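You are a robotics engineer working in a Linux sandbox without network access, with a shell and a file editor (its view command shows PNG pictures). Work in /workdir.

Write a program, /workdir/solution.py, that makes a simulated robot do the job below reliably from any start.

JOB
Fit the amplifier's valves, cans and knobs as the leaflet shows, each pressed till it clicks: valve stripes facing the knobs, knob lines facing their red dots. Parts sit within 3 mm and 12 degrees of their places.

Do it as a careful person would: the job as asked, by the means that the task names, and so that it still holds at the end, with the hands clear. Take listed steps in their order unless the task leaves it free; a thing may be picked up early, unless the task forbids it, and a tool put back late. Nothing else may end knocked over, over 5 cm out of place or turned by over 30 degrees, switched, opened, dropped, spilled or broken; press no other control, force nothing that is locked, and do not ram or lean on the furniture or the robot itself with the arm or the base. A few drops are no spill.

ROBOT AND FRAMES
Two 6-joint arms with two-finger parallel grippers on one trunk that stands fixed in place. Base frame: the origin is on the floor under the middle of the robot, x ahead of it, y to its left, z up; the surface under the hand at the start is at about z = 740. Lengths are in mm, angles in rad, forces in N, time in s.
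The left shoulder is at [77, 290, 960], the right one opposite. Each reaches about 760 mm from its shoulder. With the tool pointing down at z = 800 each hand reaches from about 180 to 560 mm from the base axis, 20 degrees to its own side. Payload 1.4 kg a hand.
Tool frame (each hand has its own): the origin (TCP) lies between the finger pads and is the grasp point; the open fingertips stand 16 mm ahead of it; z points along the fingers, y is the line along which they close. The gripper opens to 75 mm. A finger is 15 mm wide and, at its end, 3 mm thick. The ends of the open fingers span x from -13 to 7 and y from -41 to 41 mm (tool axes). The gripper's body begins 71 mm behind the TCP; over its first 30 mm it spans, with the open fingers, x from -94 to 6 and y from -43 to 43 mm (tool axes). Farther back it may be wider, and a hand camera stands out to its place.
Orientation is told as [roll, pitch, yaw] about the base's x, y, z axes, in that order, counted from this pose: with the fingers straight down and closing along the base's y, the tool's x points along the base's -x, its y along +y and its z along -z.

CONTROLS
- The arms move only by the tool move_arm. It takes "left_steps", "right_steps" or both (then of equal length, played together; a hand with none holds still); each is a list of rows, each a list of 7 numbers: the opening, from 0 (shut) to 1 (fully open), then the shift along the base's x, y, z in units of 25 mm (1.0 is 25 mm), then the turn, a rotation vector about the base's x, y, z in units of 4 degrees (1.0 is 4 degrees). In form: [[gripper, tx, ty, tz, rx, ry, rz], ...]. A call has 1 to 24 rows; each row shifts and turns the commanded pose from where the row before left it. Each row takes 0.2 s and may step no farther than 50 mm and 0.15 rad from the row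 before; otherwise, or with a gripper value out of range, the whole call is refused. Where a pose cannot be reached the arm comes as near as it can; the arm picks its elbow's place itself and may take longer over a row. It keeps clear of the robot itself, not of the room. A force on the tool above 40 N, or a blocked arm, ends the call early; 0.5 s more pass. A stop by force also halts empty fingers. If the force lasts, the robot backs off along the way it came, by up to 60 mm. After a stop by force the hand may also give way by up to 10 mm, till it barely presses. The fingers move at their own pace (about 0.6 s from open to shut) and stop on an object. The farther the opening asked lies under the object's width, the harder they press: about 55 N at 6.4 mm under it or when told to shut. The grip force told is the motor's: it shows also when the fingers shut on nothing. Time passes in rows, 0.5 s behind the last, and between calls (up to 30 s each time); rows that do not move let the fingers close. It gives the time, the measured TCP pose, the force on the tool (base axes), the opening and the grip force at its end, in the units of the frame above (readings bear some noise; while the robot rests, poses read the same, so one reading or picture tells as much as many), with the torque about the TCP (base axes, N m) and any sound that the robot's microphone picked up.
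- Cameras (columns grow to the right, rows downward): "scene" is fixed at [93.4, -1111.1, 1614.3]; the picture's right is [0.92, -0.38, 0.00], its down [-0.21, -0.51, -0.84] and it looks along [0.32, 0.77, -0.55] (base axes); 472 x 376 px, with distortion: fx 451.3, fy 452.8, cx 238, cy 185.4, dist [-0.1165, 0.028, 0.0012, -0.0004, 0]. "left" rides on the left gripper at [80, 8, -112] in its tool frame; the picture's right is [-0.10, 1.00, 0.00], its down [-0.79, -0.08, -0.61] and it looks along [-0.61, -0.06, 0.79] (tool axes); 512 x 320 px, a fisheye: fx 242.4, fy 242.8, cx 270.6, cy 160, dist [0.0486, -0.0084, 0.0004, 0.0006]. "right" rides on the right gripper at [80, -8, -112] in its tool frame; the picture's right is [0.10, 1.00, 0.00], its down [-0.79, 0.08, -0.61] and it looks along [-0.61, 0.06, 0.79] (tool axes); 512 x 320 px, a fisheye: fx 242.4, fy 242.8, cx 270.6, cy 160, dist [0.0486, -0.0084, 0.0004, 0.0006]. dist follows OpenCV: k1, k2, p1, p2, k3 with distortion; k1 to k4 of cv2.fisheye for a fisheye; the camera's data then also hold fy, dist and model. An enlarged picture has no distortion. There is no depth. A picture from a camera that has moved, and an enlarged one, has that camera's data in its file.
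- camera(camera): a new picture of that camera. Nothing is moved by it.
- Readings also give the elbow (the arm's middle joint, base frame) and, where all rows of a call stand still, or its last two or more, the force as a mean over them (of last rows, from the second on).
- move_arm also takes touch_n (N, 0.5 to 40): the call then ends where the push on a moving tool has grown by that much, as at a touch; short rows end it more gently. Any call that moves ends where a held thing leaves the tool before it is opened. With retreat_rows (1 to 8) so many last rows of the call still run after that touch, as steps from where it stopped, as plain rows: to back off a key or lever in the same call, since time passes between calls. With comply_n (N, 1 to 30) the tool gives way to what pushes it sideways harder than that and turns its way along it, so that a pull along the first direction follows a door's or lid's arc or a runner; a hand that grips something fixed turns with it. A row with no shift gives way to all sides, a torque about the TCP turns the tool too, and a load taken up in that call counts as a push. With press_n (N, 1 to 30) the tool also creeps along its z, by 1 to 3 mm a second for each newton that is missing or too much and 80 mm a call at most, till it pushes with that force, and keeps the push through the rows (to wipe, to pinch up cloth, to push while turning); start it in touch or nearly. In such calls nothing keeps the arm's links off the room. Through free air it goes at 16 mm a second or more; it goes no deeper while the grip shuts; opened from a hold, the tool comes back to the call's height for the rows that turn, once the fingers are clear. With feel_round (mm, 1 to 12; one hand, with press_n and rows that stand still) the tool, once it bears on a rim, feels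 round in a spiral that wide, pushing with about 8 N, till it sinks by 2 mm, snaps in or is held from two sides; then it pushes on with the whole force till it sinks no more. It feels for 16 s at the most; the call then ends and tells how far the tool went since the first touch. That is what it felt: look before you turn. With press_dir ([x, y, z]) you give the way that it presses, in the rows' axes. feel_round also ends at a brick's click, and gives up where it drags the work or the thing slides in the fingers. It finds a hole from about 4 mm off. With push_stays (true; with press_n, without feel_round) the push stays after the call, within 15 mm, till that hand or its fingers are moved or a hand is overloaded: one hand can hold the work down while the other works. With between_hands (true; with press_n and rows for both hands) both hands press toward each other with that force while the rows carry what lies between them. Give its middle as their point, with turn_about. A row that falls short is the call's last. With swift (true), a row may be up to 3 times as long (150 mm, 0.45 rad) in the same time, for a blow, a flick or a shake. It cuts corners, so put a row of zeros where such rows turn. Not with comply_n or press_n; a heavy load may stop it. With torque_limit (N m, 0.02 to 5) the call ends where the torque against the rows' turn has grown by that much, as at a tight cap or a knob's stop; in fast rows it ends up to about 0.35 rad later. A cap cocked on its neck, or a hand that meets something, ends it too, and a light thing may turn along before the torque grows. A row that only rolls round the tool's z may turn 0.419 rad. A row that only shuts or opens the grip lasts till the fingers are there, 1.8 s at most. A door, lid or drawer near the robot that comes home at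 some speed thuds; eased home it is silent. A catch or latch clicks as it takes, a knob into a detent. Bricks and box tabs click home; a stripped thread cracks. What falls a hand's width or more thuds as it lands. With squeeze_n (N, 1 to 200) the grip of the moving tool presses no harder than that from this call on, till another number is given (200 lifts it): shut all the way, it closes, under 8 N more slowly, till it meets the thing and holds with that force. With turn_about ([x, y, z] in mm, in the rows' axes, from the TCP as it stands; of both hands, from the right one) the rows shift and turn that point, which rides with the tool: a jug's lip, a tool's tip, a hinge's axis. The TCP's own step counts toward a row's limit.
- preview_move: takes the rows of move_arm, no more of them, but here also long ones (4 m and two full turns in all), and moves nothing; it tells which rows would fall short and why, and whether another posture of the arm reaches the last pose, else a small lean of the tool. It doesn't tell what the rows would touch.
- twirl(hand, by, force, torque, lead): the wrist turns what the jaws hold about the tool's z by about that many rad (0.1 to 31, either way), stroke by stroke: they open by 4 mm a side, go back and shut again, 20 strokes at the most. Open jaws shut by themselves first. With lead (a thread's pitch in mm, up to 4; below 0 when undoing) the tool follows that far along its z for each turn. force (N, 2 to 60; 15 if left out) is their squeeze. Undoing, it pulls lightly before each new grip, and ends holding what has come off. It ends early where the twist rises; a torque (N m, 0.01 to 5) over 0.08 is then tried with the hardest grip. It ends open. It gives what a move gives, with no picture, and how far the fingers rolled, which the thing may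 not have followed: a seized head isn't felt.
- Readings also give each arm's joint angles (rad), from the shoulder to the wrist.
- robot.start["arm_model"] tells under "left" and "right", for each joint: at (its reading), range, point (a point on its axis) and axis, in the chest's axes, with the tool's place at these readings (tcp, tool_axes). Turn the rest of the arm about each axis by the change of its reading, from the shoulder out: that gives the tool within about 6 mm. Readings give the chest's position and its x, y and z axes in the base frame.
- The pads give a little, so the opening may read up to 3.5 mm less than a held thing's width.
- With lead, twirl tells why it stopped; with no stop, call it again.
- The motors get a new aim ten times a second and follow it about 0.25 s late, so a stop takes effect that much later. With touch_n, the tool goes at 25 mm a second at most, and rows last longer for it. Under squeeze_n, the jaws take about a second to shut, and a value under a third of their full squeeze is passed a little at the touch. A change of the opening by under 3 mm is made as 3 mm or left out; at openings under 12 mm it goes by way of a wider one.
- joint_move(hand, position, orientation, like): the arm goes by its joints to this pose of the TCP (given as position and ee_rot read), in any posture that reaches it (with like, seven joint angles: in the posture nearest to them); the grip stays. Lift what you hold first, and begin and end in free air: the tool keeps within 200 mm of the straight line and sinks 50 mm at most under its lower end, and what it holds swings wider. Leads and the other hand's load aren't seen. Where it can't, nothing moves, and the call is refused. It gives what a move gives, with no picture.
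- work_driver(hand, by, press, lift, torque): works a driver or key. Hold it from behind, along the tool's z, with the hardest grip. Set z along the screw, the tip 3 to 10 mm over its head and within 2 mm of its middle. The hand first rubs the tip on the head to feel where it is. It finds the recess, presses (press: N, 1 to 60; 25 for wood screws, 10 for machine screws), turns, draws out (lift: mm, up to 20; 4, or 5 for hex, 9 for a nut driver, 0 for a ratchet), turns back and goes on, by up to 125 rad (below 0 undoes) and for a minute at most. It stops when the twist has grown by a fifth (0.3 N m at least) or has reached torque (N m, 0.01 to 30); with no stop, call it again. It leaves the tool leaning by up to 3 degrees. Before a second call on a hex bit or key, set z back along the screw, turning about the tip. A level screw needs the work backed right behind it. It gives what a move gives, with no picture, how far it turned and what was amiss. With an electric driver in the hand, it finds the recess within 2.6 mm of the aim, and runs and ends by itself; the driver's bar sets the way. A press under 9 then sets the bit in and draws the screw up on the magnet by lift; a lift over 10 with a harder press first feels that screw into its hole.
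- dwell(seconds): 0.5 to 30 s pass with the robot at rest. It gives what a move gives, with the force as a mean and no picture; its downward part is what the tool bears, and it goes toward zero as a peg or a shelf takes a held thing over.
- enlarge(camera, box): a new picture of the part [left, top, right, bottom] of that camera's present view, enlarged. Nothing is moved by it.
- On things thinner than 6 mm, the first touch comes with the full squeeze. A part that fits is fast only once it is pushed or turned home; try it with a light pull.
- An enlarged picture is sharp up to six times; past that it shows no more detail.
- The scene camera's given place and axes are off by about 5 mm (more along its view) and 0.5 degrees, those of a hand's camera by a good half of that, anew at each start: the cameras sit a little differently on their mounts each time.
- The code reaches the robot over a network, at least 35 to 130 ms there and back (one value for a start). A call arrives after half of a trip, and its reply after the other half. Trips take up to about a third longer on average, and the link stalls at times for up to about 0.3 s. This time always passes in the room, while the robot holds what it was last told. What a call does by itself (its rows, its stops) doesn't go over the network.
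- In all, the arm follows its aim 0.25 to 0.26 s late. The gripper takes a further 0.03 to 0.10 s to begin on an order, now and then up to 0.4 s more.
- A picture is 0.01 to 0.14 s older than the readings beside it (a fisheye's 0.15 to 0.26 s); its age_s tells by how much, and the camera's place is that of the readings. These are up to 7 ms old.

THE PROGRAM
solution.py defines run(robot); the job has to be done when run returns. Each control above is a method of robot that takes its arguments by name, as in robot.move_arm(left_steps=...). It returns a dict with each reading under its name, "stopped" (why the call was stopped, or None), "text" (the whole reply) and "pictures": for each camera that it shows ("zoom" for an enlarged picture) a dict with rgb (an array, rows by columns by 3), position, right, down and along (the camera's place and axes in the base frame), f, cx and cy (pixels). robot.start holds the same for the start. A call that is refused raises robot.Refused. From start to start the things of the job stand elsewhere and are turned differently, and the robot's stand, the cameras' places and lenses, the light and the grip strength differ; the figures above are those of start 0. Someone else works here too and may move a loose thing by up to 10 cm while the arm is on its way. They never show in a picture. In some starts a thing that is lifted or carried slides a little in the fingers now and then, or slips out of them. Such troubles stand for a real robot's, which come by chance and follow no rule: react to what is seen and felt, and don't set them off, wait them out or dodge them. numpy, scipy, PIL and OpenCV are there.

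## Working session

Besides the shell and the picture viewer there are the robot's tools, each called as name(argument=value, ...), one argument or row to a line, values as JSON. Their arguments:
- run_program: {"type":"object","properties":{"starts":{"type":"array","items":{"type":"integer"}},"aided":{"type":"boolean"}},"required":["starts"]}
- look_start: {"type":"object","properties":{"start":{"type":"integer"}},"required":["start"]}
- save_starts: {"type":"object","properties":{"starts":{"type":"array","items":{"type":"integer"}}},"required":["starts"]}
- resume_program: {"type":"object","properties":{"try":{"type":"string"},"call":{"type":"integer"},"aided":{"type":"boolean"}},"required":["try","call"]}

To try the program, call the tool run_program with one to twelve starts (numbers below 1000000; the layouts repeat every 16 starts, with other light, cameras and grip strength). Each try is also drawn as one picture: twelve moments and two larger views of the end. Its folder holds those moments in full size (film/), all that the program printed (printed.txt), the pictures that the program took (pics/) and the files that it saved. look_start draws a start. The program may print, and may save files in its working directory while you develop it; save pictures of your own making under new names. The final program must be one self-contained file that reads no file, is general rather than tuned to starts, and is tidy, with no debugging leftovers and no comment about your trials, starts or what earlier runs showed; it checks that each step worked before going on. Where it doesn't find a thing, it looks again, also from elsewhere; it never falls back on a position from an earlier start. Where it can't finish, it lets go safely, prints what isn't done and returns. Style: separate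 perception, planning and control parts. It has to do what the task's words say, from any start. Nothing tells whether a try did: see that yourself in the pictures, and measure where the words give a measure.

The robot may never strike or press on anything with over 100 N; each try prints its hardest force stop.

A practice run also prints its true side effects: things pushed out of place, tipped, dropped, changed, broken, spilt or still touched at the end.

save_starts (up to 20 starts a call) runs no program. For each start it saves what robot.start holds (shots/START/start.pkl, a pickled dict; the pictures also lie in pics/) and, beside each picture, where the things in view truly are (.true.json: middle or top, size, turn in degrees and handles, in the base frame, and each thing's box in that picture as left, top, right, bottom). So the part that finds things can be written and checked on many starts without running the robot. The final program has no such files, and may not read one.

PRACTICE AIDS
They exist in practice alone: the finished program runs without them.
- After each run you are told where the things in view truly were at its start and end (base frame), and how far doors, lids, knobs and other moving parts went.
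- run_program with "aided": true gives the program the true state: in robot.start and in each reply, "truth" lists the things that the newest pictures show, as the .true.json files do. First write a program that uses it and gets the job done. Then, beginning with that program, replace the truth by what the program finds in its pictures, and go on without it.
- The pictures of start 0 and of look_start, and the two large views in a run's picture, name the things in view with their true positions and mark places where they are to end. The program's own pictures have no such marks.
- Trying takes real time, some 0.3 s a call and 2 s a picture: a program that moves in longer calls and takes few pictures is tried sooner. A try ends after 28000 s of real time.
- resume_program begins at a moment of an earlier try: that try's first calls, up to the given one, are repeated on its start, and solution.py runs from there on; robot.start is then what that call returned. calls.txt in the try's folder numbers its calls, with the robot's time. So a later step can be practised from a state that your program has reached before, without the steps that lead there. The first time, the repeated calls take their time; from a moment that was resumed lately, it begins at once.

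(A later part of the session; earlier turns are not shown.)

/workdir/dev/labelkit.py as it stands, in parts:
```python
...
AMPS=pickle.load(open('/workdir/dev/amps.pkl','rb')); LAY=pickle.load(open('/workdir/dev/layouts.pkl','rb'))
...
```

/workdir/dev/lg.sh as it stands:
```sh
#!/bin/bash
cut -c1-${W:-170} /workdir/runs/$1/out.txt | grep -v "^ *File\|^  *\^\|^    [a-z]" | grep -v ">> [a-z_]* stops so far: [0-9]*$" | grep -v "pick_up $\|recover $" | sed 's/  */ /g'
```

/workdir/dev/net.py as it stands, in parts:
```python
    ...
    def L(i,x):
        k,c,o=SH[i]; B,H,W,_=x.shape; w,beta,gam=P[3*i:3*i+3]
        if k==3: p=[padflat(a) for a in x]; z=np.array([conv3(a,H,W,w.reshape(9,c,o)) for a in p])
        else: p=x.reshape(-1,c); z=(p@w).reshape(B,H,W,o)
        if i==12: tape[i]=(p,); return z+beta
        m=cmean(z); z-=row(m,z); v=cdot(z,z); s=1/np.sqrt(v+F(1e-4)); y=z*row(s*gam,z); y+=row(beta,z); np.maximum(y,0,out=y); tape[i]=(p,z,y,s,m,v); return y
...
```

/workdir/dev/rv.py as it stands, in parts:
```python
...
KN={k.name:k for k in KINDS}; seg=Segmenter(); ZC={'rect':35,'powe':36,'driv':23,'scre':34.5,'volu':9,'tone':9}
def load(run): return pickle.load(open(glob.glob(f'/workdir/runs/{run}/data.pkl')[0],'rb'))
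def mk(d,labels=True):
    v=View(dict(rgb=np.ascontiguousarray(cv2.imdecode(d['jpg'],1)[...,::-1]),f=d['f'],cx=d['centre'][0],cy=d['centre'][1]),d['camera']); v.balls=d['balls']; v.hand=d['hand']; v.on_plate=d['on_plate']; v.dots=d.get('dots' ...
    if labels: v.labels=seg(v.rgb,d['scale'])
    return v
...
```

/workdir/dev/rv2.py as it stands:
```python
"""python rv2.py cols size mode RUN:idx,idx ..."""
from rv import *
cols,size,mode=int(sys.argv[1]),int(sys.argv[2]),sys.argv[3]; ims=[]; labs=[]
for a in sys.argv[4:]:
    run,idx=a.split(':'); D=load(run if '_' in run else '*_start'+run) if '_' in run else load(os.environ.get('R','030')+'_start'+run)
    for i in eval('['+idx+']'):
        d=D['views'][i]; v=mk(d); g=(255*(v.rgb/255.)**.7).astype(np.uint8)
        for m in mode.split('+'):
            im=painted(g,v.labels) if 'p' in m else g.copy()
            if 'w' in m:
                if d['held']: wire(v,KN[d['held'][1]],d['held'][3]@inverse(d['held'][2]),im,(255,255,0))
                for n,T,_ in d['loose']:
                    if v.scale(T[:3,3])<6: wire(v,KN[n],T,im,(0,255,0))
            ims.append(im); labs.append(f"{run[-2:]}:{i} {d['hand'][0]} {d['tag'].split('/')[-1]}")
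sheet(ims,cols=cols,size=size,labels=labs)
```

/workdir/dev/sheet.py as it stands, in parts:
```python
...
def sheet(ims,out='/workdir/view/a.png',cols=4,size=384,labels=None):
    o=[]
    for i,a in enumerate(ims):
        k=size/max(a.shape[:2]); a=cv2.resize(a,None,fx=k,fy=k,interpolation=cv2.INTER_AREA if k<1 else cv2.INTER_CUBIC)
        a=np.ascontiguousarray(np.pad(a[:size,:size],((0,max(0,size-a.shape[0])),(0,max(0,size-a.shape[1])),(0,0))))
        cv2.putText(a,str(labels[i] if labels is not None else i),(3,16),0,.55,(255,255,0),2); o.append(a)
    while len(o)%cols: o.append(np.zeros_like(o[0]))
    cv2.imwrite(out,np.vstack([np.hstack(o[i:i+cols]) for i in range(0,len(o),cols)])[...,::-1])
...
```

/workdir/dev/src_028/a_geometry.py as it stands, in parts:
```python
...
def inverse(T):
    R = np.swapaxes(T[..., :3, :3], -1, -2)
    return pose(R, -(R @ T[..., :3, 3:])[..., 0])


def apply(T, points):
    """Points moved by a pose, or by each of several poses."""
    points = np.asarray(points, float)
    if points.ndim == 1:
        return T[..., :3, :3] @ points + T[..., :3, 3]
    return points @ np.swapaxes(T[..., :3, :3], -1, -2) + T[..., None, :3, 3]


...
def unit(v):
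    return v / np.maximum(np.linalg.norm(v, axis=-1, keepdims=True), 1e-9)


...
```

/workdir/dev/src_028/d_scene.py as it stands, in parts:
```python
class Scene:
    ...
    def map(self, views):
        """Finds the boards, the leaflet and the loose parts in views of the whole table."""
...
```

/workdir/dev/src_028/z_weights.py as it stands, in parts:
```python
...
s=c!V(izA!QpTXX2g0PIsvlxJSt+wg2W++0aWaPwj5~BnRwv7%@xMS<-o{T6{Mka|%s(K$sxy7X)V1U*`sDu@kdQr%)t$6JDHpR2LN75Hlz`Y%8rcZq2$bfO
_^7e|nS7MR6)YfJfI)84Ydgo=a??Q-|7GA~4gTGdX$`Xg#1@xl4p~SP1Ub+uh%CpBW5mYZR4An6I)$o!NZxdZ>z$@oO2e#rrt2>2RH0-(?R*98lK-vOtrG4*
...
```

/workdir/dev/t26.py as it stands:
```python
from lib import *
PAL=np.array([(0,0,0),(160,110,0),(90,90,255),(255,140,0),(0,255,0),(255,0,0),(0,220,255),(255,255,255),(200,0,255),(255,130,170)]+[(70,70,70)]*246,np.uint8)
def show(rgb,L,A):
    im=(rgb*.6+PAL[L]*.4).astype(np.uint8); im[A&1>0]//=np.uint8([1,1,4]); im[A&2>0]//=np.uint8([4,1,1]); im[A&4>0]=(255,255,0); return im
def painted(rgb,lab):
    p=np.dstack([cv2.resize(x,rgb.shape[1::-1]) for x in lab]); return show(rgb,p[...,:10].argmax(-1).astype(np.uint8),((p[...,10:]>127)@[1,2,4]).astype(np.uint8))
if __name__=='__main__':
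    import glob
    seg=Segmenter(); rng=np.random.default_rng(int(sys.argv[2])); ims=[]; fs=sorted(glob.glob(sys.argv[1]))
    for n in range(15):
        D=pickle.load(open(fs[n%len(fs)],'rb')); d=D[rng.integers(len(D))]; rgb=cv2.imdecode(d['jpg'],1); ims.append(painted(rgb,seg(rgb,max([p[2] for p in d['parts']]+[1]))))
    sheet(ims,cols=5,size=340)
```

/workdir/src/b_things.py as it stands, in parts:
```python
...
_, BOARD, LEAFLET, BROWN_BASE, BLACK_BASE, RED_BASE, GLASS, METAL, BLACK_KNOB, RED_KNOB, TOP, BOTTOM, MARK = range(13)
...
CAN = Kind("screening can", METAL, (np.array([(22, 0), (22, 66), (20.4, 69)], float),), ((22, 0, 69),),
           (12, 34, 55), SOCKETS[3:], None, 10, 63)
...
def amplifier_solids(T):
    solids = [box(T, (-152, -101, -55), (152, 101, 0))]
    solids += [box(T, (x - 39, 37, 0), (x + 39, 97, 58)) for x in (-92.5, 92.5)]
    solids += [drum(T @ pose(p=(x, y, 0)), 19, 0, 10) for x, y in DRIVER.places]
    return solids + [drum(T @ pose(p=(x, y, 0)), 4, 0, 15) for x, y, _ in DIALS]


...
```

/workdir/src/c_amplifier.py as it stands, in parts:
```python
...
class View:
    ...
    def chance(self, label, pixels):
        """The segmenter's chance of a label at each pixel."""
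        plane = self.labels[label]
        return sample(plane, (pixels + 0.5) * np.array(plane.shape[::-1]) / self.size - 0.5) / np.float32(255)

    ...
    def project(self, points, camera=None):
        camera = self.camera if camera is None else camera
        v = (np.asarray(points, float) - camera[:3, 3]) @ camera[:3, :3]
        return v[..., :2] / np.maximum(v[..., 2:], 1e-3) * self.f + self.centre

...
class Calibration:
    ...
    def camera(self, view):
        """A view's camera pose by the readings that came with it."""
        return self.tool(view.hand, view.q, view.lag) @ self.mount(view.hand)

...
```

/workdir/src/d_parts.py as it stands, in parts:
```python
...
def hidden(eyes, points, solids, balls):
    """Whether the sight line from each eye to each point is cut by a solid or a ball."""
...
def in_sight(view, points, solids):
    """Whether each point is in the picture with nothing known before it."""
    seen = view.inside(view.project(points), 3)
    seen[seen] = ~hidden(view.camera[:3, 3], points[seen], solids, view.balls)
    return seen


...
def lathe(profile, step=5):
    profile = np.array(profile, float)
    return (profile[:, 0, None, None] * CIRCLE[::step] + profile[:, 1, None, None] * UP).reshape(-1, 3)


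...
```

```bash
cd /workdir; W=150 dev/lg.sh 031_start86 | grep -v "vs edges" | awk '/examine screening/{f=1} f' | sed -n 1,32p; cd dev; R=031 python rv2.py 8 200 n+pw 86:95,96,97,98,99,102,103,110,111,114,115,118
```

```text
 620 #310 examine screening can right [ 469.1 -341.4 780. ]
 641 #318 examine: v[91, 92, 93] [ 470.6 -341.4 778.6] err[-1.3 -0.1 -1.4] tilt 90/90 oriented True n=5
 652 #321 sight_in TROUBLE a screening can seems to have moved
 652 #321 pick_up TROUBLE a screening can seems to have moved
 653 #322 examine screening can right [ 470.6 -341.4 778.6]
 672 #330 examine: v[95, 96, 97] [ 471. -340.9 779.7] err[-0.9 0.5 -0.3] tilt 88/90 oriented True n=5
 685 #334 sight_in: v98 shift [-0.8 1.2 1.1] err[-1.7 1.6 0.8] tilt 88/90
 698 #342 grip: width 42.1 miss [-0.1 -2.3 1. ]
 700 #344 fit_held: v[(99, 'r0')] play 1 d[-0.7 1. -3. -1.7 1. ] score 0.96 sight 1.00 err[ 2.4 1.8 -2.7] tilt 90/88
 700 #344 inspect: oriented True 0.09
 700 #344 fit screening can right z [ 8.8 -4. -2.4] cost 2.5
 720 #351 approach: anchor (101, 15)
 720 #353 fit_held: v[(102, 'r0'), (103, 'l15')] play 3 d[ 1.8 -4.9 -5.5 -6.1 -3.4] score 0.89 sight 1.57 err[-0.4 0.2 1.1] tilt 7/172
 728 #359 fit_held: v[(104, 'r0'), (105, 'l15')] play 1.5 d[ 0.5 -0. 1.4 -1. -0.2] score 0.87 sight 1.58 err[-0.7 0.4 0.3] tilt 8/172
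 758 #367 REFUSED move_arm row 1 steps farther than a row can; nothing moved
 760 #369 push: 6N z 64.9 xy [ 536.7 -122.2]
 764 #370 let_in: False (14: z62.9 [19.5 5.4]) (12: z63.2 [20.8 5.9]) (12: z62.7 [22.3 5.9]) (3: z62.4 [23.8 5.7]) (19: z62.8 [21.3 8.3])
 768 #373 fit_held: v[(106, 'r0'), (107, 'l15')] play 1.5 d[ 0.8 -2.2 0.4 -4.8 -1.8] score 0.79 sight 1.57 err[-0.6 1.3 0.9] tilt 8/172
 792 #380 >> move_arm heard: pop
 802 #382 push: 6N z 11.6 xy [525.4 -90.2]
 805 #383 let_in: False (14: z63.3 [17.1 10.6]) (12: z63.3 [17.5 11.1]) (12: z59.1 [17.8 27.1]) (3: z10.2 [ 5.3 33.9]) (19: z15.6 [ 0.6 33.5])
 808 #386 fit_held: v[(108, 'r0'), (109, 'l15')] play 1.5 d[-0.7 -0.2 -2.3 -1.7 -0.7] score 0.56 sight 1.40 err[ 0.8 -1.5 -1.3] tilt 4/176
 813 #387 fit TROUBLE the screening can cannot be fitted as it is held
 813 #387 bring_home TROUBLE the screening can cannot be fitted as it is held
 816 #390 fit_held: v[(110, 'r0')] play 1 d[ 0.7 -1.5 -0.8 -0.5 0.1] score 0.76 sight 1.00 err[-0.7 2.4 -1. ] tilt 5/175
 816 #390 inspect: oriented True 0.09
 816 #390 plan_meeting: 7.4
 816 #390 hand_over right
 833 #398 fit_held: v[(111, 'r8'), (112, 'l0'), (113, 'l12')] play 3 d[-0.9 0.3 0.7 0.2 0.1] score 0.76 sight 2.91 err[1.8 1.8 0.7] tilt 102/
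 844 #404 hand_over: width 42.9
 844 #405 fit_held: v[(114, 'l12')] play 1 d[ 7. 0.2 2. 0.2 -170.8] score 0.90 sight 1.00 err[-0.2 -2.7 -4.5] tilt 71/78
 844 #405 inspect: oriented True 0.09
```

View /workdir/view/a.png

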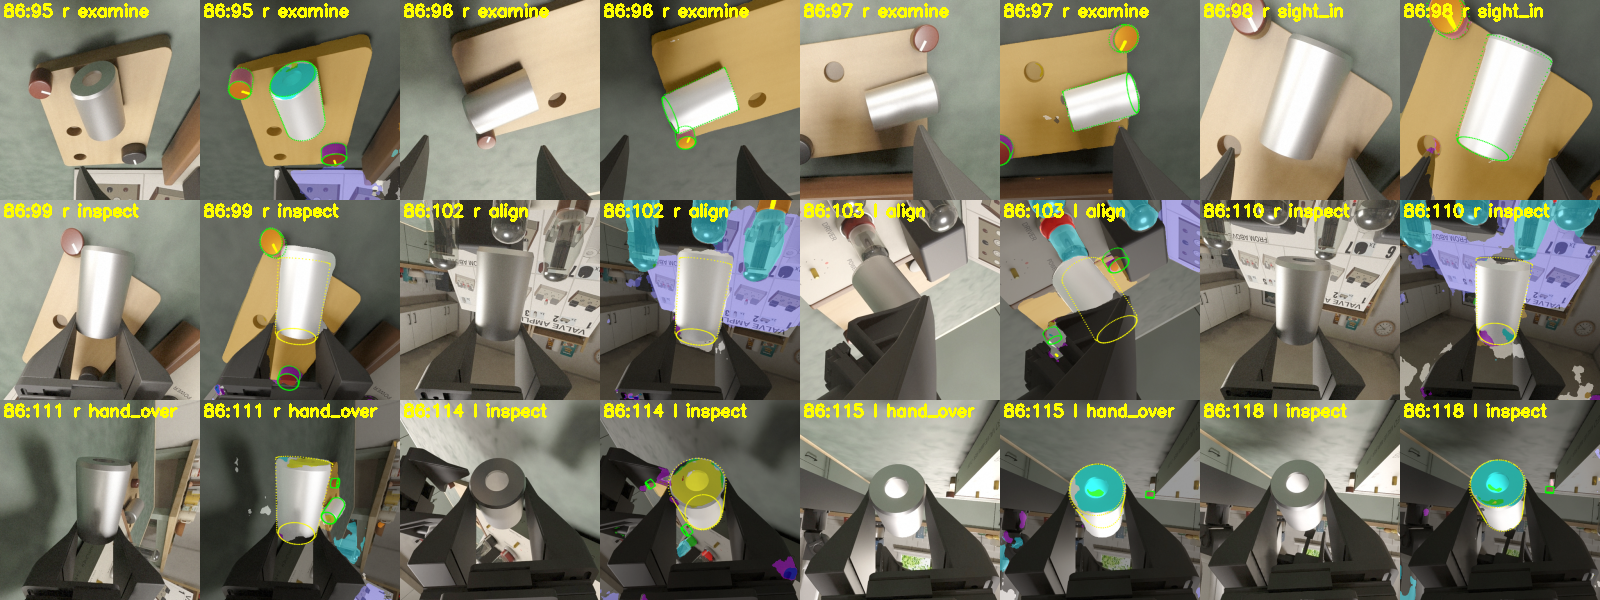

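```bash
cd /workdir; grep -H "heard" runs/0[23]*/out.txt | grep -v "heard: snap" | cut -c1-140; cd dev; python - <<'EOF'
from rv import *
for r in ('031_start86','031_start78'):
    V=load(r)['views']; last={}
    for i,d in enumerate(V):
        for t in d['truth'] or []:
            if t['name'] in('driver valve','power valve','rectifier valve','screening can') and t['tilt']<30 and 810<t['centre'][2]<836:
                k=(t['name'],round(t['centre'][1]/30)); s=(t['centre'],t['tilt'],t['yaw'])
                if last.get(k)!=s and len(d['fitted'])>=5: print(r,i,d['call'],t['name'],s)
                last[k]=s
EOF
```

```text
runs/031_start78/out.txt:  1030 #503    >> move_arm heard: pop
runs/031_start79/out.txt:   562 #266     >> dwell heard: pop
runs/031_start80/out.txt:  1346 #669     >> move_arm heard: thud | stopped in row 13 (left hand): the held thing left the tool; the commande
runs/031_start86/out.txt:   792 #380     >> move_arm heard: pop
031_start86 91 313 driver valve ([517.0, -127.0, 818.0], 0, -90.0)
031_start86 108 385 driver valve ([517.0, -129.0, 820.0], 4, -84.0)
031_start86 110 390 driver valve ([517.0, -127.0, 819.0], 0, -93.0)
031_start86 137 505 screening can ([517.0, -127.0, 829.0], 0, -166.0)
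031_start86 152 569 screening can ([517.0, -47.0, 830.0], 0, 138.0)
031_start78 102 358 driver valve ([519.0, 80.0, 818.0], 0, -89.0)
031_start78 106 372 screening can ([526.0, 336.0, 820.0], 0, -91.0)
031_start78 113 399 screening can ([519.0, 160.0, 830.0], 0, -71.0)
031_start78 146 504 driver valve ([518.0, 78.0, 820.0], 5, -85.0)
031_start78 148 513 driver valve ([518.0, 77.0, 820.0], 6, -92.0)
031_start78 152 531 driver valve ([518.0, 77.0, 820.0], 6, -91.0)
031_start78 154 540 driver valve ([518.0, 77.0, 820.0], 6, -90.0)
031_start78 158 558 driver valve ([518.0, 77.0, 820.0], 5, -86.0)
031_start78 160 567 driver valve ([519.0, 77.0, 820.0], 6, -94.0)
031_start78 162 579 driver valve ([519.0, 80.0, 819.0], 0, -86.0)
031_start78 167 595 driver valve ([520.0, 80.0, 819.0], 2, -84.0)
031_start78 169 604 driver valve ([519.0, 80.0, 819.0], 0, -93.0)
031_start78 171 613 driver valve ([518.0, 81.0, 820.0], 3, -89.0)
031_start78 173 622 driver valve ([518.0, 81.0, 819.0], 1, -85.0)
031_start78 175 631 driver valve ([518.0, 81.0, 820.0], 3, -98.0)
031_start78 177 640 driver valve ([518.0, 81.0, 820.0], 3, -97.0)
031_start78 179 649 driver valve ([519.0, 81.0, 819.0], 1, -82.0)
031_start78 181 660 driver valve ([519.0, 80.0, 819.0], 0, -88.0)
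031_start78 188 683 driver valve ([518.0, 80.0, 819.0], 2, -89.0)
031_start78 190 692 driver valve ([518.0, 81.0, 820.0], 3, -89.0)
031_start78 192 701 driver valve ([519.0, 80.0, 819.0], 0, -89.0)
031_start78 194 708 driver valve ([518.0, 81.0, 820.0], 3, -89.0)
031_start78 198 726 driver valve ([519.0, 80.0, 819.0], 1, -86.0)
031_start78 200 733 driver valve ([519.0, 80.0, 819.0], 0, -98.0)
031_start78 202 744 driver valve ([519.0, 80.0, 819.0], 0, -88.0)
031_start78 219 811 screening can ([519.0, 80.0, 830.0], 0, 116.0)
```

```bash
cd /workdir; W=170 dev/lg.sh 031_start79 | grep -v "vs edges" | grep -B14 -A22 "heard: pop"; W=170 dev/lg.sh 031_start80 | grep -v "vs edges" | grep -B8 -A8 "thud"
```

```text
 489 #223 fit_held: v[(70, 'r0'), (71, 'l16'), (72, 'l0')] play 3 d[-1.3 1.8 -0.7 -0.1 -0.1] score 0.92 sight 2.90 err[ 0.2 0.2 -0.3] tilt 69/69
 504 #231 hand_over: width 28.5
 504 #232 fit_held: v[(73, 'l0')] play 1 d[ 0. 0.1 -0. -0.7 -0.8] score 0.92 sight 1.00 err[ 1.1 -1.4 0. ] tilt 69/69
 504 #232 inspect: oriented True 1.00
 504 #232 fit power valve left z [ 7. 5.3 -4.8] cost 2.4
 526 #241 approach: anchor (75, 22)
 526 #243 fit_held: v[(76, 'l8'), (77, 'r22')] play 3 d[ 0.5 -0.7 0.8 -0.2 0.7] score 0.94 sight 1.65 err[-0.4 1. 0.4] tilt 1/1 roll -1
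 533 #249 fit_held: v[(78, 'l6'), (79, 'r22')] play 1.5 d[-0.7 0.5 0. 0.2 0.3] score 0.91 sight 1.70 err[0.4 0.3 0.5] tilt 1/1 roll 1
 544 #254 push: 6N z 16.2 xy [590.4 52.2]
 545 #255 let_in: False (18: z15.3 [-1.3 -0.9]) (16: z16.2 [-0.7 -0.1]) (16: z15.1 [ 0.1 -1.5]) (7: z14.0 [ 3.9 -1.7]) (23: z21.9 [-1.3 1.6])
 547 #258 fit_held: v[(80, 'l7'), (81, 'r22')] play 1.5 d[ 0.8 -0.4 -0.3 0.2 -0.6] score 0.92 sight 1.66 err[ 0.7 1.6 -0.8] tilt 0/1 roll 1
 556 #263 let_in: True (18: z15.7 [-0.3 1.4]) (16: z15.6 [1.2 0.7]) (16: z14.6 [0.7 2.9]) (7: z7.1 [-0.1 -0.4]) (0: z1.6 [-0.1 -0.8])
 559 #264 push: 25N z 3.3 xy [588.7 52.3]
 559 #265 >> move_arm heard: snap | stopped in row 9 (left hand): the arm was blocked; the commanded pose is now the measured one
 562 #266 >> dwell heard: pop
 564 #267 push: 30N z 0.0 xy [589.3 54.2]
 564 #268 >> move_arm heard: snap
 567 #269 examine power valve left [749.7 348.5 755.7]
 581 #275 examine: v[82, 83, 84] [748.4 349.7 755.7] err[-0.7 1.4 0.7] tilt 90/90 oriented False n=8
 593 #280 sight_in: v85 shift [ 0.1 -1. -1.4] err[-0.5 0.4 -0.7] tilt 90/90
 605 #287 pick_up TROUBLE the left hand is held up on its way to a power valve
 609 #289 examine power valve left [748.5 348.7 754.3]
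 628 #298 examine: v[86, 87, 88] [747.1 347.9 754.3] err[-0. 1.5 -0.6] tilt 91/91 oriented False n=8
 637 #301 sight_in: v89 shift [ 0. -0.5 -0.3] err[-0. 1. -1.] tilt 91/91
 656 #312 pick_up TROUBLE the left hand is held up on its way to a power valve
 660 #314 examine power valve left [747.1 347.4 753.9]
 675 #322 examine: v[90, 91, 92] [746.4 348.2 754.4] err[-0.7 1.9 -0.6] tilt 90/91 oriented False n=8
 688 #327 sight_in: v93 shift [-0.2 -0.4 0. ] err[-0.9 1.4 -0.5] tilt 90/91
 705 #337 grip: width 28.1 miss [-1.3 -1. -3.3]
 707 #339 fit_held: v[(94, 'l0')] play 1 d[-0.3 -0.9 -1.7 -0.7 -0.7] score 0.90 sight 1.00 err[-3.1 3.4 2.7] tilt 91/93
 721 #345 fit_held: v[(95, 'l0'), (96, 'r0')] play 2 d[ 1. 0.4 -2.1 -0.7 1.9] score 0.85 sight 1.99 err[0. 1.4 1.1] tilt 27/26
 728 #349 fit_held: v[(97, 'l13'), (98, 'r13')] play 2 d[ 0.6 1.9 -0.6 -1.1 0.3] score 0.94 sight 1.92 err[ 0.3 -0.2 -0.3] tilt 46/46
 739 #354 fit_held: v[(99, 'l19'), (100, 'r0')] play 2 d[ 0.3 -1.2 0.7 -0.3 -0.1] score 0.93 sight 1.92 err[ 0.3 -1.3 -0.5] tilt 99/99
 739 #354 inspect: oriented True 1.00
 739 #354 plan_meeting: 7.0
 739 #354 hand_over left
 760 #364 fit_held: v[(101, 'l0'), (102, 'r20'), (103, 'r12')] play 3 d[-0.3 1.8 0.2 0.2 -0.1] score 0.90 sight 2.71 err[0.6 0.6 0.2] tilt 46/46
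 1302 #648 push: 43N z 77.7 xy [467. -80.1]
 1304 #649 examine screening can left [480.9 -73.4 831. ]
 1325 #657 examine: v[142, 143, 144] [481.5 -73. 829.2] err[-0. -0.4 0.2] tilt 0/0 oriented True n=5
 1333 #660 sight_in: v145 shift [-0.3 -0.4 -2.6] err[-0.3 -0.8 -2.4] tilt 0/0
 1343 #666 grip: width 42.3 miss [-0.8 0.5 2.3]
 1346 #668 fit_held: v[(146, 'l0')] play 1 d[ -0.9 -0.1 -20.7 0.7 -0.6] score 0.88 sight 1.00 err[0.6 0.6 0.4] tilt 1/1
 1346 #668 inspect: oriented True 0.09
 1346 #668 fit screening can left z [-0.9 -8.7 -4.9] cost 2.0
 1346 #669 >> move_arm heard: thud | stopped in row 13 (left hand): the held thing left the tool; the commanded pose is now the measured one
 1353 #671 approach TROUBLE the left arm: stopped in row 13 (left hand): the held thing left the tool; the commanded pose is now the measured one
 1353 #671 fit TROUBLE the left arm: stopped in row 13 (left hand): the held thing left the tool; the commanded pose is now the measured one
 1353 #671 bring_home TROUBLE the left arm: stopped in row 13 (left hand): the held thing left the tool; the commanded pose is now the measured one
 1355 #673 examine screening can left [463.6 132.4 773. ]
 1369 #679 examine: v[147, 148, 149] [456.2 141.2 780. ] err[ 0.1 -0.2 0. ] tilt 89/90 oriented True n=6
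 1377 #682 sight_in: v150 shift [ 0. -0. -1.3] err[ 0.1 -0.2 -1.2] tilt 89/90
 1389 #689 grip: width 42.3 miss [1.7 0.9 1.2]
 1392 #691 fit_held: v[(151, 'l0')] play 1 d[-0.4 -0. -3.3 0.7 -0.5] score 0.95 sight 1.00 err[ 2.4 0.1 -1. ] tilt 89/92
```

```bash
cd /workdir/dev; cat > t71.py <<'EOF'
from rv import *
def lead(kind,T,views,solids):
    out=[]
    for view in views:
        total=0
        for side,height in ((1,kind.top),(-1,0)):
            points=apply(T,lathe([(share*kind.width/2,height) for share in (.35,.6,.8)],30)); px=view.project(points)
            weight=np.clip(2.5*side*unit(view.camera[:3,3]-points)@T[:3,2]-.4,0,1)*in_sight(view,points,solids)
            total+=side*np.mean(weight*(view.chance(TOP,px)-view.chance(BOTTOM,px)))
        out.append(round(float(total),2))
    return out
for p in sorted(glob.glob('/workdir/runs/03[01]_*/data.pkl')):
    V=pickle.load(open(p,'rb'))['views']; s=[]
    for i,d in enumerate(V):
        if d['tag']=='sight_in' and i+1<len(V) and V[i+1]['held'] and V[i+1]['held'][1]=='screening can':
            h=V[i+1]['held']; Th=h[3]@inverse(h[2]); T=min((T for n,T,_ in d['loose'] if n=='screening can'),key=lambda T:np.linalg.norm(T[:2,3]-Th[:2,3]))
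            s.append((lead(CAN,T,[mk(V[j]) for j in range(i-3,i+1)],[]),lead(CAN,Th,[mk(V[i+1])],[])[0]))
    print(p.split('start')[1][:2],*s[:3])
EOF
python t71.py
```

```text
64 ([0.25, 0.0, 0.88, 0.74], 0.79)
65 ([1.0, 0.99, 0.86, 0.86], 0.38) ([1.0, 0.82, 1.0, 0.86], 0.47)
66 ([0.0, 0.0, 0.63, 0.98], 0.97) ([0.0, 0.99, -0.02, 0.0], 0.0)
67 ([0.0, 0.99, 0.25, 0.98], 0.99)
68 ([1.0, 0.9, 0.85, 0.96], 0.98) ([0.0, 0.95, 0.39, 0.86], 0.83)
69 ([0.96, 0.83, 0.87, 0.79], 0.32) ([0.0, 0.26, 0.98, 0.0], 0.0)
70
71
72 ([0.98, 1.0, 0.95, 0.99], 0.98) ([0.0, 0.25, 0.78, 0.0], 0.0)
73
74 ([0.76, 1.0, 0.78, 0.96], 0.98) ([0.85, 0.97, 0.81, 0.89], 0.34)
75 ([0.97, 0.81, 0.89, 0.89], 0.38) ([0.03, 0.4, 0.0, 0.92], 0.84)
76 ([0.0, 0.72, 0.98, 0.0], 0.0) ([0.0, 0.99, 0.86, 0.93], 0.99)
77 ([0.0, 0.0, 0.97, 0.0], 0.0) ([0.12, 0.96, 0.0, 0.96], 0.95)
78 ([1.0, 0.97, 0.83, 0.87], 0.38) ([0.98, 0.0, 0.28, 0.0], 0.0)
79 ([0.56, 0.3, 0.99, 0.0], 0.0) ([-0.07, 0.53, 0.0, 0.46], 0.15)
80 ([0.84, 0.0, 0.0, 0.53], 0.23) ([0.9, 0.84, 0.22, 0.0], 0.0) ([0.99, 0.98, 0.15, 0.84], 0.41)
82 ([0.0, 0.0, 1.0, 0.98], 0.99) ([0.0, 0.84, 0.22, 0.0], 0.0)
83 ([0.0, 0.0, 0.04, 0.75], 0.86) ([0.99, 1.0, 0.98, 0.24], 0.0) ([0.81, 0.6, 0.93, 0.0], 0.0)
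85 ([0.98, 0.78, 0.46, 0.87], 0.39) ([0.1, 0.8, 0.0, 0.0], 0.0)
86 ([0.76, 0.0, 0.0, 0.0], 0.0) ([0.56, 1.0, 0.0, 0.95], 0.99)
87 ([0.97, 0.23, 0.98, 0.99], 0.99) ([0.93, 0.04, 0.0, 0.1], 0.27)
89 ([0.84, 0.0, 0.0, 0.99], 0.97) ([0.0, 0.94, 0.66, 0.05], 0.41)
91 ([1.0, 0.86, 0.29, 0.85], 0.41) ([0.43, 0.99, 0.0, 0.74], 0.56)
```

```bash
cd /workdir/dev; ls train | tr '\n' ' ' | cut -c1-1500; echo; cat label6.py; grep -n "def painted" -A14 t26.py; tail -n 2 net7.log
```

```text
from labelkit import *
def zc(kind): return np.array([0,0,ZC[kind.name[:4]]])
def rolled(T,ref): return along_axis(T[:3,2],T[:3,3],ref[:3,0])
def find_mark(kind,items):
    P=np.array([mark_profile(kind,T,v,sol) for T,v,sol in items]+[np.full(360,np.nan)]); n=np.sum(~np.isnan(P),0); m=np.nansum(np.clip(P,-.1,.5),0)/(n+1.); a=np.argmax(ndimage.gaussian_filter1d(m,2,mode='wrap')); return a*DEG,m[a],n[a],P[:-1],n
def prepare(p):
    D=pickle.load(open(p,'rb')); cal=Calibration(); cal.terms,cal.places=D['cal']; amp=cal.amplifier
    A=min(AMPS.values(),key=lambda A:np.linalg.norm(A-D['amp'])); W=amp@inverse(A); L=min(LAY.values(),key=lambda L:np.linalg.norm(L['amp']-D['amp'])); V=[]
    for i,d in enumerate(D['views']):
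        if d['amp'] is None or not d['truth']: continue
        v=mk(d,False); v.i=i; v.width=d['width']; old=v.camera; v.move_to(amp@inverse(d['amp'])@old if v.on_plate else cal.camera(v)); v.M=v.camera@inverse(old); v.slack=.3 if v.on_plate else 1.5
        own=np.linalg.norm(apply(inverse(v.camera),v.balls[0][:70])-apply(inverse(cal.mount(v.hand)),hand_balls(v.hand,v.width)[:70,:3]),axis=1).max()
        v.things=[(KN[t['name']],apply(W,np.array(t['centre'],float)),t['tilt'],t['yaw']*DEG+np.arctan2(W[1,0],W[0,0])) for t in d['truth'] if t['name'] in KN]; v.held=None; v.parts=[]; v.blank=[]
        if d['held']:
            h,n,g,tool,pid,ok=d['held']; kind=KN[n]; tool=v.camera@inverse(cal.mount(h)) if h==v.hand else v.M@tool if not v.on_plate else amp@inverse(d['amp'])@tool; c=apply(tool@inverse(g),zc(kind))
            ts=[t for t in v.things if t[0] is kind and np.linalg.norm(t[1]-c)<30]
            if ts: t=min(ts,key=lambda t:np.linalg.norm(t[1]-c)); v.things=[u for u in v.things if u is not t]; v.held=(h,kind,g,tool,pid,t)
        V.append(v)
    return D,cal,amp,W,L,V
def do(p,keep=.5,out=True):
    D,cal,amp,W,L,V=prepare(p); boards=[W@b for b in L['boards']]; leaf=W@L['leaf']; base=amplifier_solids(amp)+[board_solid(b) for b in boards]; rng=np.random.default_rng(0); inst=[]; log=[]
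    for v in V:
        for kind,c,tilt,yaw in v.things:
            o=next((o for o in inst if o['kind'] is kind and np.linalg.norm(o['c']-c)<2 and abs(o['tilt']-tilt)<3 and abs(wrapped(o['yaw']-yaw))<.1),None)
            if o is None: o=dict(kind=kind,c=c,tilt=tilt,yaw=yaw,views=[]); inst.append(o)
            o['views'].append(v)
    for o in inst:
        kind,c=o['kind'],o['c']; homes=[seat(kind,pl,amp) for pl in kind.places]; T=[T for T in homes if np.linalg.norm(apply(T,zc(kind))-c)<2.5]; o['home']=bool(T); o['mark']=0. if T or kind is CAN or o['tilt']>177 else None
        if not T and o['tilt']<3: T=[pose(turn(2,o['yaw']+(kind.facing or 0)),c-zc(kind))]; o['mark']=0.
        T=T or [W@T for n,T in L['parts'] if n==kind.name and np.linalg.norm(apply(W@T,zc(kind))-c)<3.5 and abs(np.arccos(np.clip(T[2,2],-1,1))/DEG-o['tilt'])<5]
        if not T:
            T=[T for v in o['views'] for n,T,_ in v.d['loose'] if n==kind.name and np.linalg.norm(apply(T,zc(kind))-c)<7 and abs(np.arccos(np.clip(T[2,2],-1,1))/DEG-o['tilt'])<8]; T=[shifted(T[-1],c-apply(T[-1],zc(kind)))] if T else []
        o['T']=T[0] if T else None
    def sol(v,me=None): return base+[s for o in inst if o is not me and o['T'] is not None and any(u is v for u in o['views']) for s in part_solids(o['kind'],o['T'])[-2:]]
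    for o in inst:
        kind=o['kind']
        if o['T'] is None or o['home']: continue
        vs=sorted([v for v in o['views'] if v.inside(v.project(o['c']),40) and v.scale(o['c'])>1.1],key=lambda v:-min(v.scale(o['c']),3))[:8]
        if len(vs)>=3:
            T0=o['T']; sh=np.array([shift_search(v,kind,T0,sol(v,o),5)[0]/v.scale(o['c']) for v in vs]); up=o['tilt']<3 or o['tilt']>177
            o['T'],s,sh,per=fit_part(kind,T0,vs,{k:sol(v,o) for k,v in enumerate(vs)},lambda T:np.r_[(apply(T,zc(kind))-o['c'])/[3,3,1.5],(T[2,2]-np.cos(o['tilt']*DEG))/.02,T[:2,2]/.005*up,difference(T0,T)[3:5]/.05],(1.2,1,.7,.6,.5),sh)
            if o['mark'] is None:
                a,m,n,_,_=find_mark(kind,[(o['T'],turned(v,s*v.scale(o['c'])),sol(v,o)) for v,s in zip(vs,sh)])
                o['mark']=a if m>.18 and n>=2 else 'low' if kind.is_valve and (m<.1 or (o['T'][:3,:3]@turn(2,a))[2,0]<.2) else None
    periods=[]
    for v in V:
        if v.held:
            if not periods or periods[-1][-1].held[0]!=v.held[0] or periods[-1][-1].held[4]!=v.held[4] or v.i-periods[-1][-1].i>3 or distance(periods[-1][-1].held[2],v.held[2])[0]>60: periods.append([])
            periods[-1].append(v)
    count={}
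    for vs in periods:
        h,kind=vs[0].held[:2]; count[kind]=count.get(kind,0)+1
        if count[kind]>8 and rng.random()>keep:
            for v in vs: v.skip=True
            continue
        cand=[inverse(v.held[3])@(v.M@v.d['oracle'] if v.hand==h or not v.on_plate else amp@inverse(v.d['amp'])@v.d['oracle']) if 'oracle' in v.d else inverse(v.held[2]) for v in vs]; vs_=vs[:14]
        mid=np.median([apply(T,kind.middle) for T in cand],0); ax=unit(np.median([T[:3,2] for T in cand],0)); G=along_axis(ax,mid,cand[-1][:3,0])@pose(p=-kind.middle); G0=G
        for v in vs: v.slack=.4 if v.hand==h else 1 if v.on_plate else 2.5
        sols={k:sol(v) for k,v in enumerate(vs_)}; fr=[v.held[3] for v in vs_]; sh=np.array([shift_search(v,kind,f@G,sols[k],2 if v.hand==h else 6)[0]/v.scale(apply(f@G,kind.middle)) for k,(v,f) in enumerate(zip(vs_,fr))])
        G,s,sh,per=fit_part(kind,G,vs_,sols,near_pose(kind,G0,3,.06),(1.4,1,.7,.6,.5,.4),sh,fr); items=[]
        for v,C in zip(vs,cand):
            so=sol(v); res=[(shift_search(v,kind,v.held[3]@X,so,2 if v.hand==h else 6),v.held[3]@X,b) for X,b in ((G,.03),(rolled(C,G),0))]; (s_,val,share),T,_=max(res,key=lambda r:r[0][1]+r[2])
            near=np.linalg.norm(apply(T,zc(kind))-v.held[5][1])<7; v.hp=[kind,T,s_,val>.42 and share>.2 and near,None]; v.val=val
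            if not near: v.skip=True
            if val>.33 and kind is not CAN: items.append((T,turned(v,s_),so))
        tr=[wrapped(v.held[5][3]+kind.facing-np.arctan2(v.hp[1][1,0],v.hp[1][0,0])) for v in vs if v.held[5][2]<10 and kind.facing]; a,m,n,P,_=find_mark(kind,items)
        mark=0. if kind is CAN else a if m>.17 and n>=2 or m>.22 else None
        if tr:
            t=np.angle(np.mean(np.exp(1j*np.array(tr)))); mark=a if m>.12 and abs(wrapped(a-t))<.1 else t
        for v in vs:
            v.hp[4]=mark
            if mark is not None and kind is not CAN and v.val>.33:
                pr=mark_profile(kind,v.hp[1],turned(v,v.hp[2]),sol(v)); k=(int(round(mark/DEG))+np.arange(-9,10))%360; w=np.nan_to_num(pr[k],nan=-1); j=np.argmax(w)
                if w[j]>.25 and 0<j<18 and w[j-1]>-1 and w[j+1]>-1: v.hp[4]=k[j]*DEG
        log.append(f"{kind.name[:2]}{h[0]}{len(vs)} s{s:.2f} m{m:.2f}/{n}"+(f" t{wrapped(a-t)/DEG:.0f}" if tr else ''))
    outs=[]; kept=[]
    for v in V:
        if getattr(v,'skip',False): continue
        if sum(u.hand==v.hand and bool(u.held)==bool(v.held) and len(u.d['fitted'])==len(v.d['fitted']) and np.all(distance(u.camera,v.camera)<np.array([25,.1])) for u in kept)>=2: continue
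        parts=[]; blank=[]; kept.append(v)
        for o in inst:
            if not any(u is v for u in o['views']): continue
            if o['T'] is None: blank.append(o); continue
            c=apply(o['T'],o['kind'].middle); s,val,share=shift_search(v,o['kind'],o['T'],sol(v,o)+(part_solids(v.hp[0],v.hp[1]) if v.held else []),1.2 if o['home'] and v.on_plate else 5) if v.inside(v.project(c),-40*v.scale(c)) and .55<v.scale(c)<12 else (np.zeros(2),0,0)
            sure=val>.42 and share>.25; parts.append([o['kind'],o['T'],s*sure,sure or (o['home'] and v.on_plate),o['mark']])
        good=[p[2] for p in parts if p[3]]; med=np.median(good,0) if good and not v.on_plate else np.zeros(2)
        for q in parts: q[2]=q[2]-med if q[3] else 0*med
        w=turned(v,med); n=70
        B=v.balls[0].copy(); B[:n]=apply(w.camera@inverse(v.camera),B[:n]); B[n:]=apply(w.camera@inverse(turned(v,v.hp[2]).camera if v.held and v.held[0]!=v.hand else v.camera),B[n:]); w.balls=(B,v.balls[1])
        if v.held: parts.append([v.hp[0],v.hp[1],v.hp[2]-med,v.hp[3],v.hp[4]])
        Lb,A=render(w,amp,boards,leaf,parts)
        for o in blank: m=poly(w,o['c']+all_axes(60)*(o['kind'].top*.6+12)); Lb[m]=255; A[m]=8
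        outs.append(pack(v,Lb,A,[(apply(q[1],q[0].middle),CLS[q[0].name]) for q in parts+parts[-1:]*2*bool(v.held)])); outs[-1]['src']=(p.split('/')[-2],v.i,bool(v.held)); v.blurs={}; v.rgb=None
    print(p,len(outs),'inst',len(inst),'blank',sum(o['T'] is None for o in inst),' | '.join(log)*('-v' in sys.argv),flush=True)
    pickle.dump(outs,open(f"/workdir/train/{p.split('/')[-2]}.pkl",'wb'))
if __name__=='__main__':
    from multiprocessing import Pool
    Pool(2,maxtasksperchild=1).map(do,sorted(glob.glob(sys.argv[1])),1)
5:def painted(rgb,lab):
6-    p=np.dstack([cv2.resize(x,rgb.shape[1::-1]) for x in lab]); return show(rgb,p[...,:10].argmax(-1).astype(np.uint8),((p[...,10:]>127)@[1,2,4]).astype(np.uint8))
7-if __name__=='__main__':
8-    import glob
9-    seg=Segmenter(); rng=np.random.default_rng(int(sys.argv[2])); ims=[]; fs=sorted(glob.glob(sys.argv[1]))
10-    for n in range(15):
11-        D=pickle.load(open(fs[n%len(fs)],'rb')); d=D[rng.integers(len(D))]; rgb=cv2.imdecode(d['jpg'],1); ims.append(painted(rgb,seg(rgb,max([p[2] for p in d['parts']]+[1]))))
12-    sheet(ims,cols=5,size=340)
500 146 [0.4335 0.0165 0.0101 0.0056]
1000 327 [0.4987 0.0199 0.0128 0.0063]ls: cannot access 'train': No such file or directory
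```

```bash
cd /workdir/dev; grep -n "def pack" -A8 labelkit.py render.py | cut -c1-260; ls ../train | wc -l; python - <<'EOF'
from rv import *
LAY=pickle.load(open('layouts.pkl','rb')); AMPS=pickle.load(open('amps.pkl','rb')); ims=[]; names=[]
done={}
for p in sorted(glob.glob('/workdir/runs/03[01]_*/data.pkl'))+sorted(glob.glob('/workdir/runs/02[89]_*/data.pkl')):
    n=int(p.split('start')[1].split('/')[0])%16
    if n in done: continue
    done[n]=1; D=pickle.load(open(p,'rb')); L=LAY[n]
    for name,T0,*_ in L['parts']:
        if name!='screening can' or abs(T0[2,2])>.9: continue
        for side,h in ((1,69),(-1,0)):
            best=None
            for d in D['views'][:130]:
                if d['amp'] is None or not any(t['name']==name and np.linalg.norm(np.array(t['centre'])-apply(T0,(0,0,34.5)))<8 for t in d['truth'] or []): continue
                T=d['amp']@inverse(AMPS[n])@T0; c=apply(T,(0,0,h)); cam=d['camera']; f=side*unit(cam[:3,3]-c)@T[:3,2]; x=apply(inverse(cam),c); px=x[:2]/x[2]*d['f']+d['centre']
                if x[2]>50 and px.min()>30 and px.max()<480 and not hidden(cam[None,:3,3],c[None],amplifier_solids(d['amp']),d['balls'])[0]:
                    s=f*min(d['f']/x[2],1.5)
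                    if best is None or s>best[0]: best=(s,d,px,d['f']/x[2])
            if best and best[0]>.2:
                im=cv2.imdecode(best[1]['jpg'],1)[...,::-1]; r=int(45*best[3]); ims.append(cv2.resize(cv2.getRectSubPix(np.ascontiguousarray(im),(2*r,2*r),tuple(map(float,best[2]))),(160,160))); names.append(f"{n} {'TOP' if side>0 else 'bot'}")
sheet(ims,cols=10,size=150,labels=names)
EOF
```

```text
labelkit.py:130:def pack(v,L,A,cs):
labelkit.py-131-    sc=[(*v.project(c),v.scale(c),k) for c,k in cs if v.inside(v.project(c),-5) and apply(inverse(v.camera),c)[2]>30]
labelkit.py-132-    return dict(jpg=cv2.imencode('.jpg',v.rgb,[cv2.IMWRITE_JPEG_QUALITY,94,cv2.IMWRITE_JPEG_SAMPLING_FACTOR,cv2.IMWRITE_JPEG_SAMPLING_FACTOR_444])[1],lab=cv2.imencode('.png',np.dstack([L,A,A*0]))[1],parts=sc,scale=v.f/max(v.camera[2,3]-770,120)
--
render.py:73:def pack(v,L,A,cs):
render.py-74-    sc=[(*v.project(c),v.scale(c),k) for c,k in cs if v.inside(v.project(c),-5) and apply(inverse(v.camera),c)[2]>30]
render.py-75-    return dict(jpg=cv2.imencode('.jpg',v.rgb,[cv2.IMWRITE_JPEG_QUALITY,94,cv2.IMWRITE_JPEG_SAMPLING_FACTOR,cv2.IMWRITE_JPEG_SAMPLING_FACTOR_444])[1],lab=cv2.imencode('.png',np.dstack([L,A,A*0]))[1],parts=sc,scale=v.f/max(v.camera[2,3]-770,120)*ma
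render.py-76-def do(p):
render.py-77-    D,cal,V,F=load_fit(p); W=F['W']; out=[]
render.py-78-    for i,v in enumerate(V):
render.py-79-        H=F['H'][i]; parts=[]; good=[o['shift'][i][0] for o in F['fit'].values() if i in o['shift'] and o['shift'][i][1]>.45 and o['shift'][i][2]>.4]; med=np.median(good,0) if good else np.zeros(2)
render.py-80-        for k in H:
render.py-81-            if k in F['fit']:
44
```

View /workdir/view/a.png

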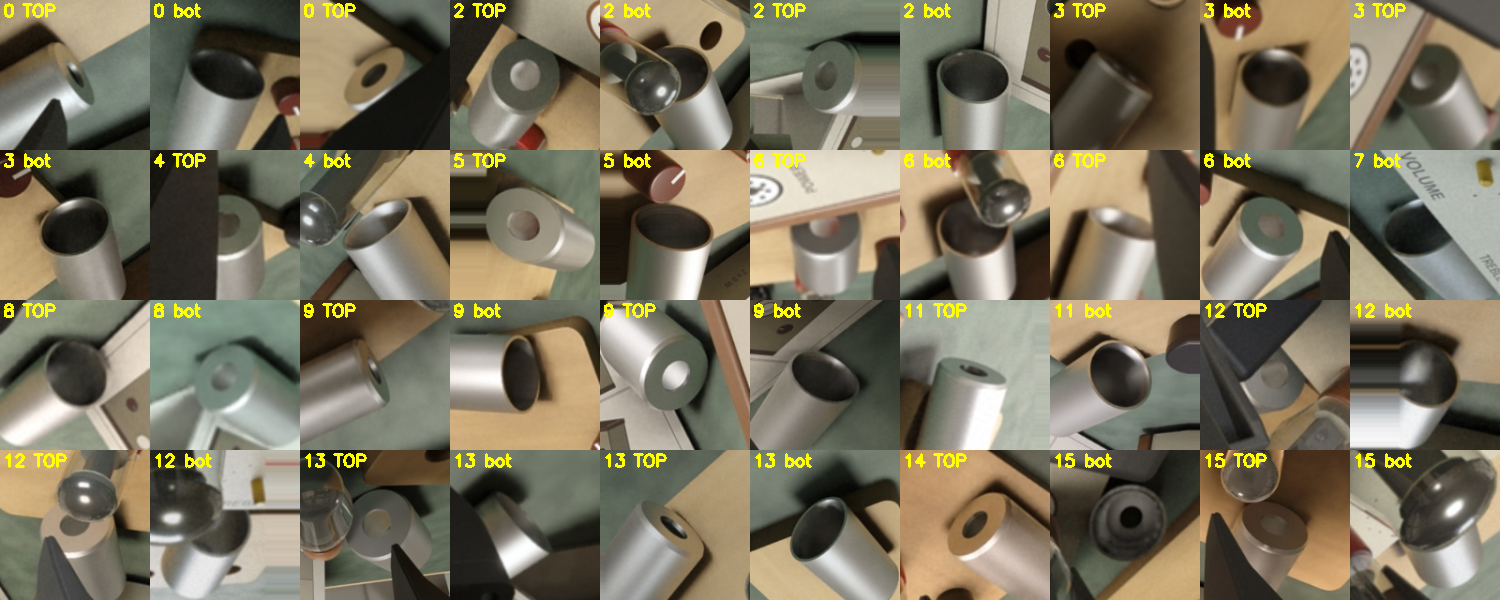

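```bash
cd /workdir/dev; pkill -f net.py; ls ../train | tr '\n' ' '; grep -n "glob" net.py | cut -c1-250; cat > t72.py <<'EOF'
from rv import *
LAY=pickle.load(open('layouts.pkl','rb')); AMPS=pickle.load(open('amps.pkl','rb')); ims=[]; names=[]
done={}; which=sys.argv[1]; only=eval(sys.argv[2])
for p in sorted(glob.glob('/workdir/runs/03[01]_*/data.pkl'))+sorted(glob.glob('/workdir/runs/02[6-9]_*/data.pkl')):
    n=int(p.split('start')[1].split('/')[0])%16
    if n not in only: continue
    D=pickle.load(open(p,'rb')); L=LAY[n]
    for j,(name,T0,*_) in enumerate(L['parts']):
        if which not in name or abs(T0[2,2])>.9: continue
        k=KN[name]
        for side,h in ((1,k.top),(-1,0)):
            for d in D['views'][:220]:
                if d['amp'] is None or not any(t['name']==name and np.linalg.norm(np.array(t['centre'])-apply(T0,k.middle))<8 for t in d['truth'] or []): continue
                T=d['amp']@inverse(AMPS[n])@T0; c=apply(T,(0,0,h)); cam=d['camera']; f=side*unit(cam[:3,3]-c)@T[:3,2]; x=apply(inverse(cam),c); px=x[:2]/x[2]*d['f']+d['centre']
                if x[2]>50 and px.min()>30 and px.max()<480 and not hidden(cam[None,:3,3],c[None],amplifier_solids(d['amp']),d['balls'])[0]:
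                    s=f*min(d['f']/x[2],2.5)
                    if s>done.get((n,j,side),(.2,))[0]:
                        im=cv2.imdecode(d['jpg'],1)[...,::-1]; r=int(k.width*d['f']/x[2]); done[n,j,side]=(s,cv2.resize(cv2.getRectSubPix(np.ascontiguousarray(im),(2*r,2*r),tuple(map(float,px))),(160,160)))
K=sorted(done); sheet([done[k][1] for k in K],cols=12,size=125,labels=[f"{n}.{j} {'TOP' if s>0 else 'bot'}" for n,j,s in K])
EOF
python t72.py knob "range(16)"; cp ../view/a.png ../view/b.png; python t72.py can "(1,6,7,8,10,14)"
```

```text
016_start32.pkl 016_start33.pkl 016_start34.pkl 016_start35.pkl 016_start36.pkl 016_start37.pkl 016_start38.pkl 016_start39.pkl 017_start40.pkl 017_start41.pkl 017_start42.pkl 017_start44.pkl 017_start45.pkl 017_start46.pkl 017_start47.pkl 017_start59.pkl 024_start0.pkl 024_start11.pkl 024_start2.pkl 024_start5.pkl 030_start64.pkl 030_start65.pkl 030_start66.pkl 030_start67.pkl 030_start68.pkl 030_start69.pkl 030_start70.pkl 030_start71.pkl 030_start72.pkl 030_start73.pkl 030_start74.pkl 030_start75.pkl 031_start76.pkl 031_start77.pkl 031_start78.pkl 031_start79.pkl 031_start80.pkl 031_start82.pkl 031_start83.pkl 031_start85.pkl 031_start86.pkl 031_start87.pkl 031_start89.pkl 031_start91.pkl 2:import numpy as np, cv2, pickle, glob, sys, time
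105:    D=[d for f in sorted(glob.glob('/workdir/train/*.pkl')) for d in pickle.load(open(f,'rb'))]; print(len(D),sum(p.size for p in P),flush=True); pipes=[]
```

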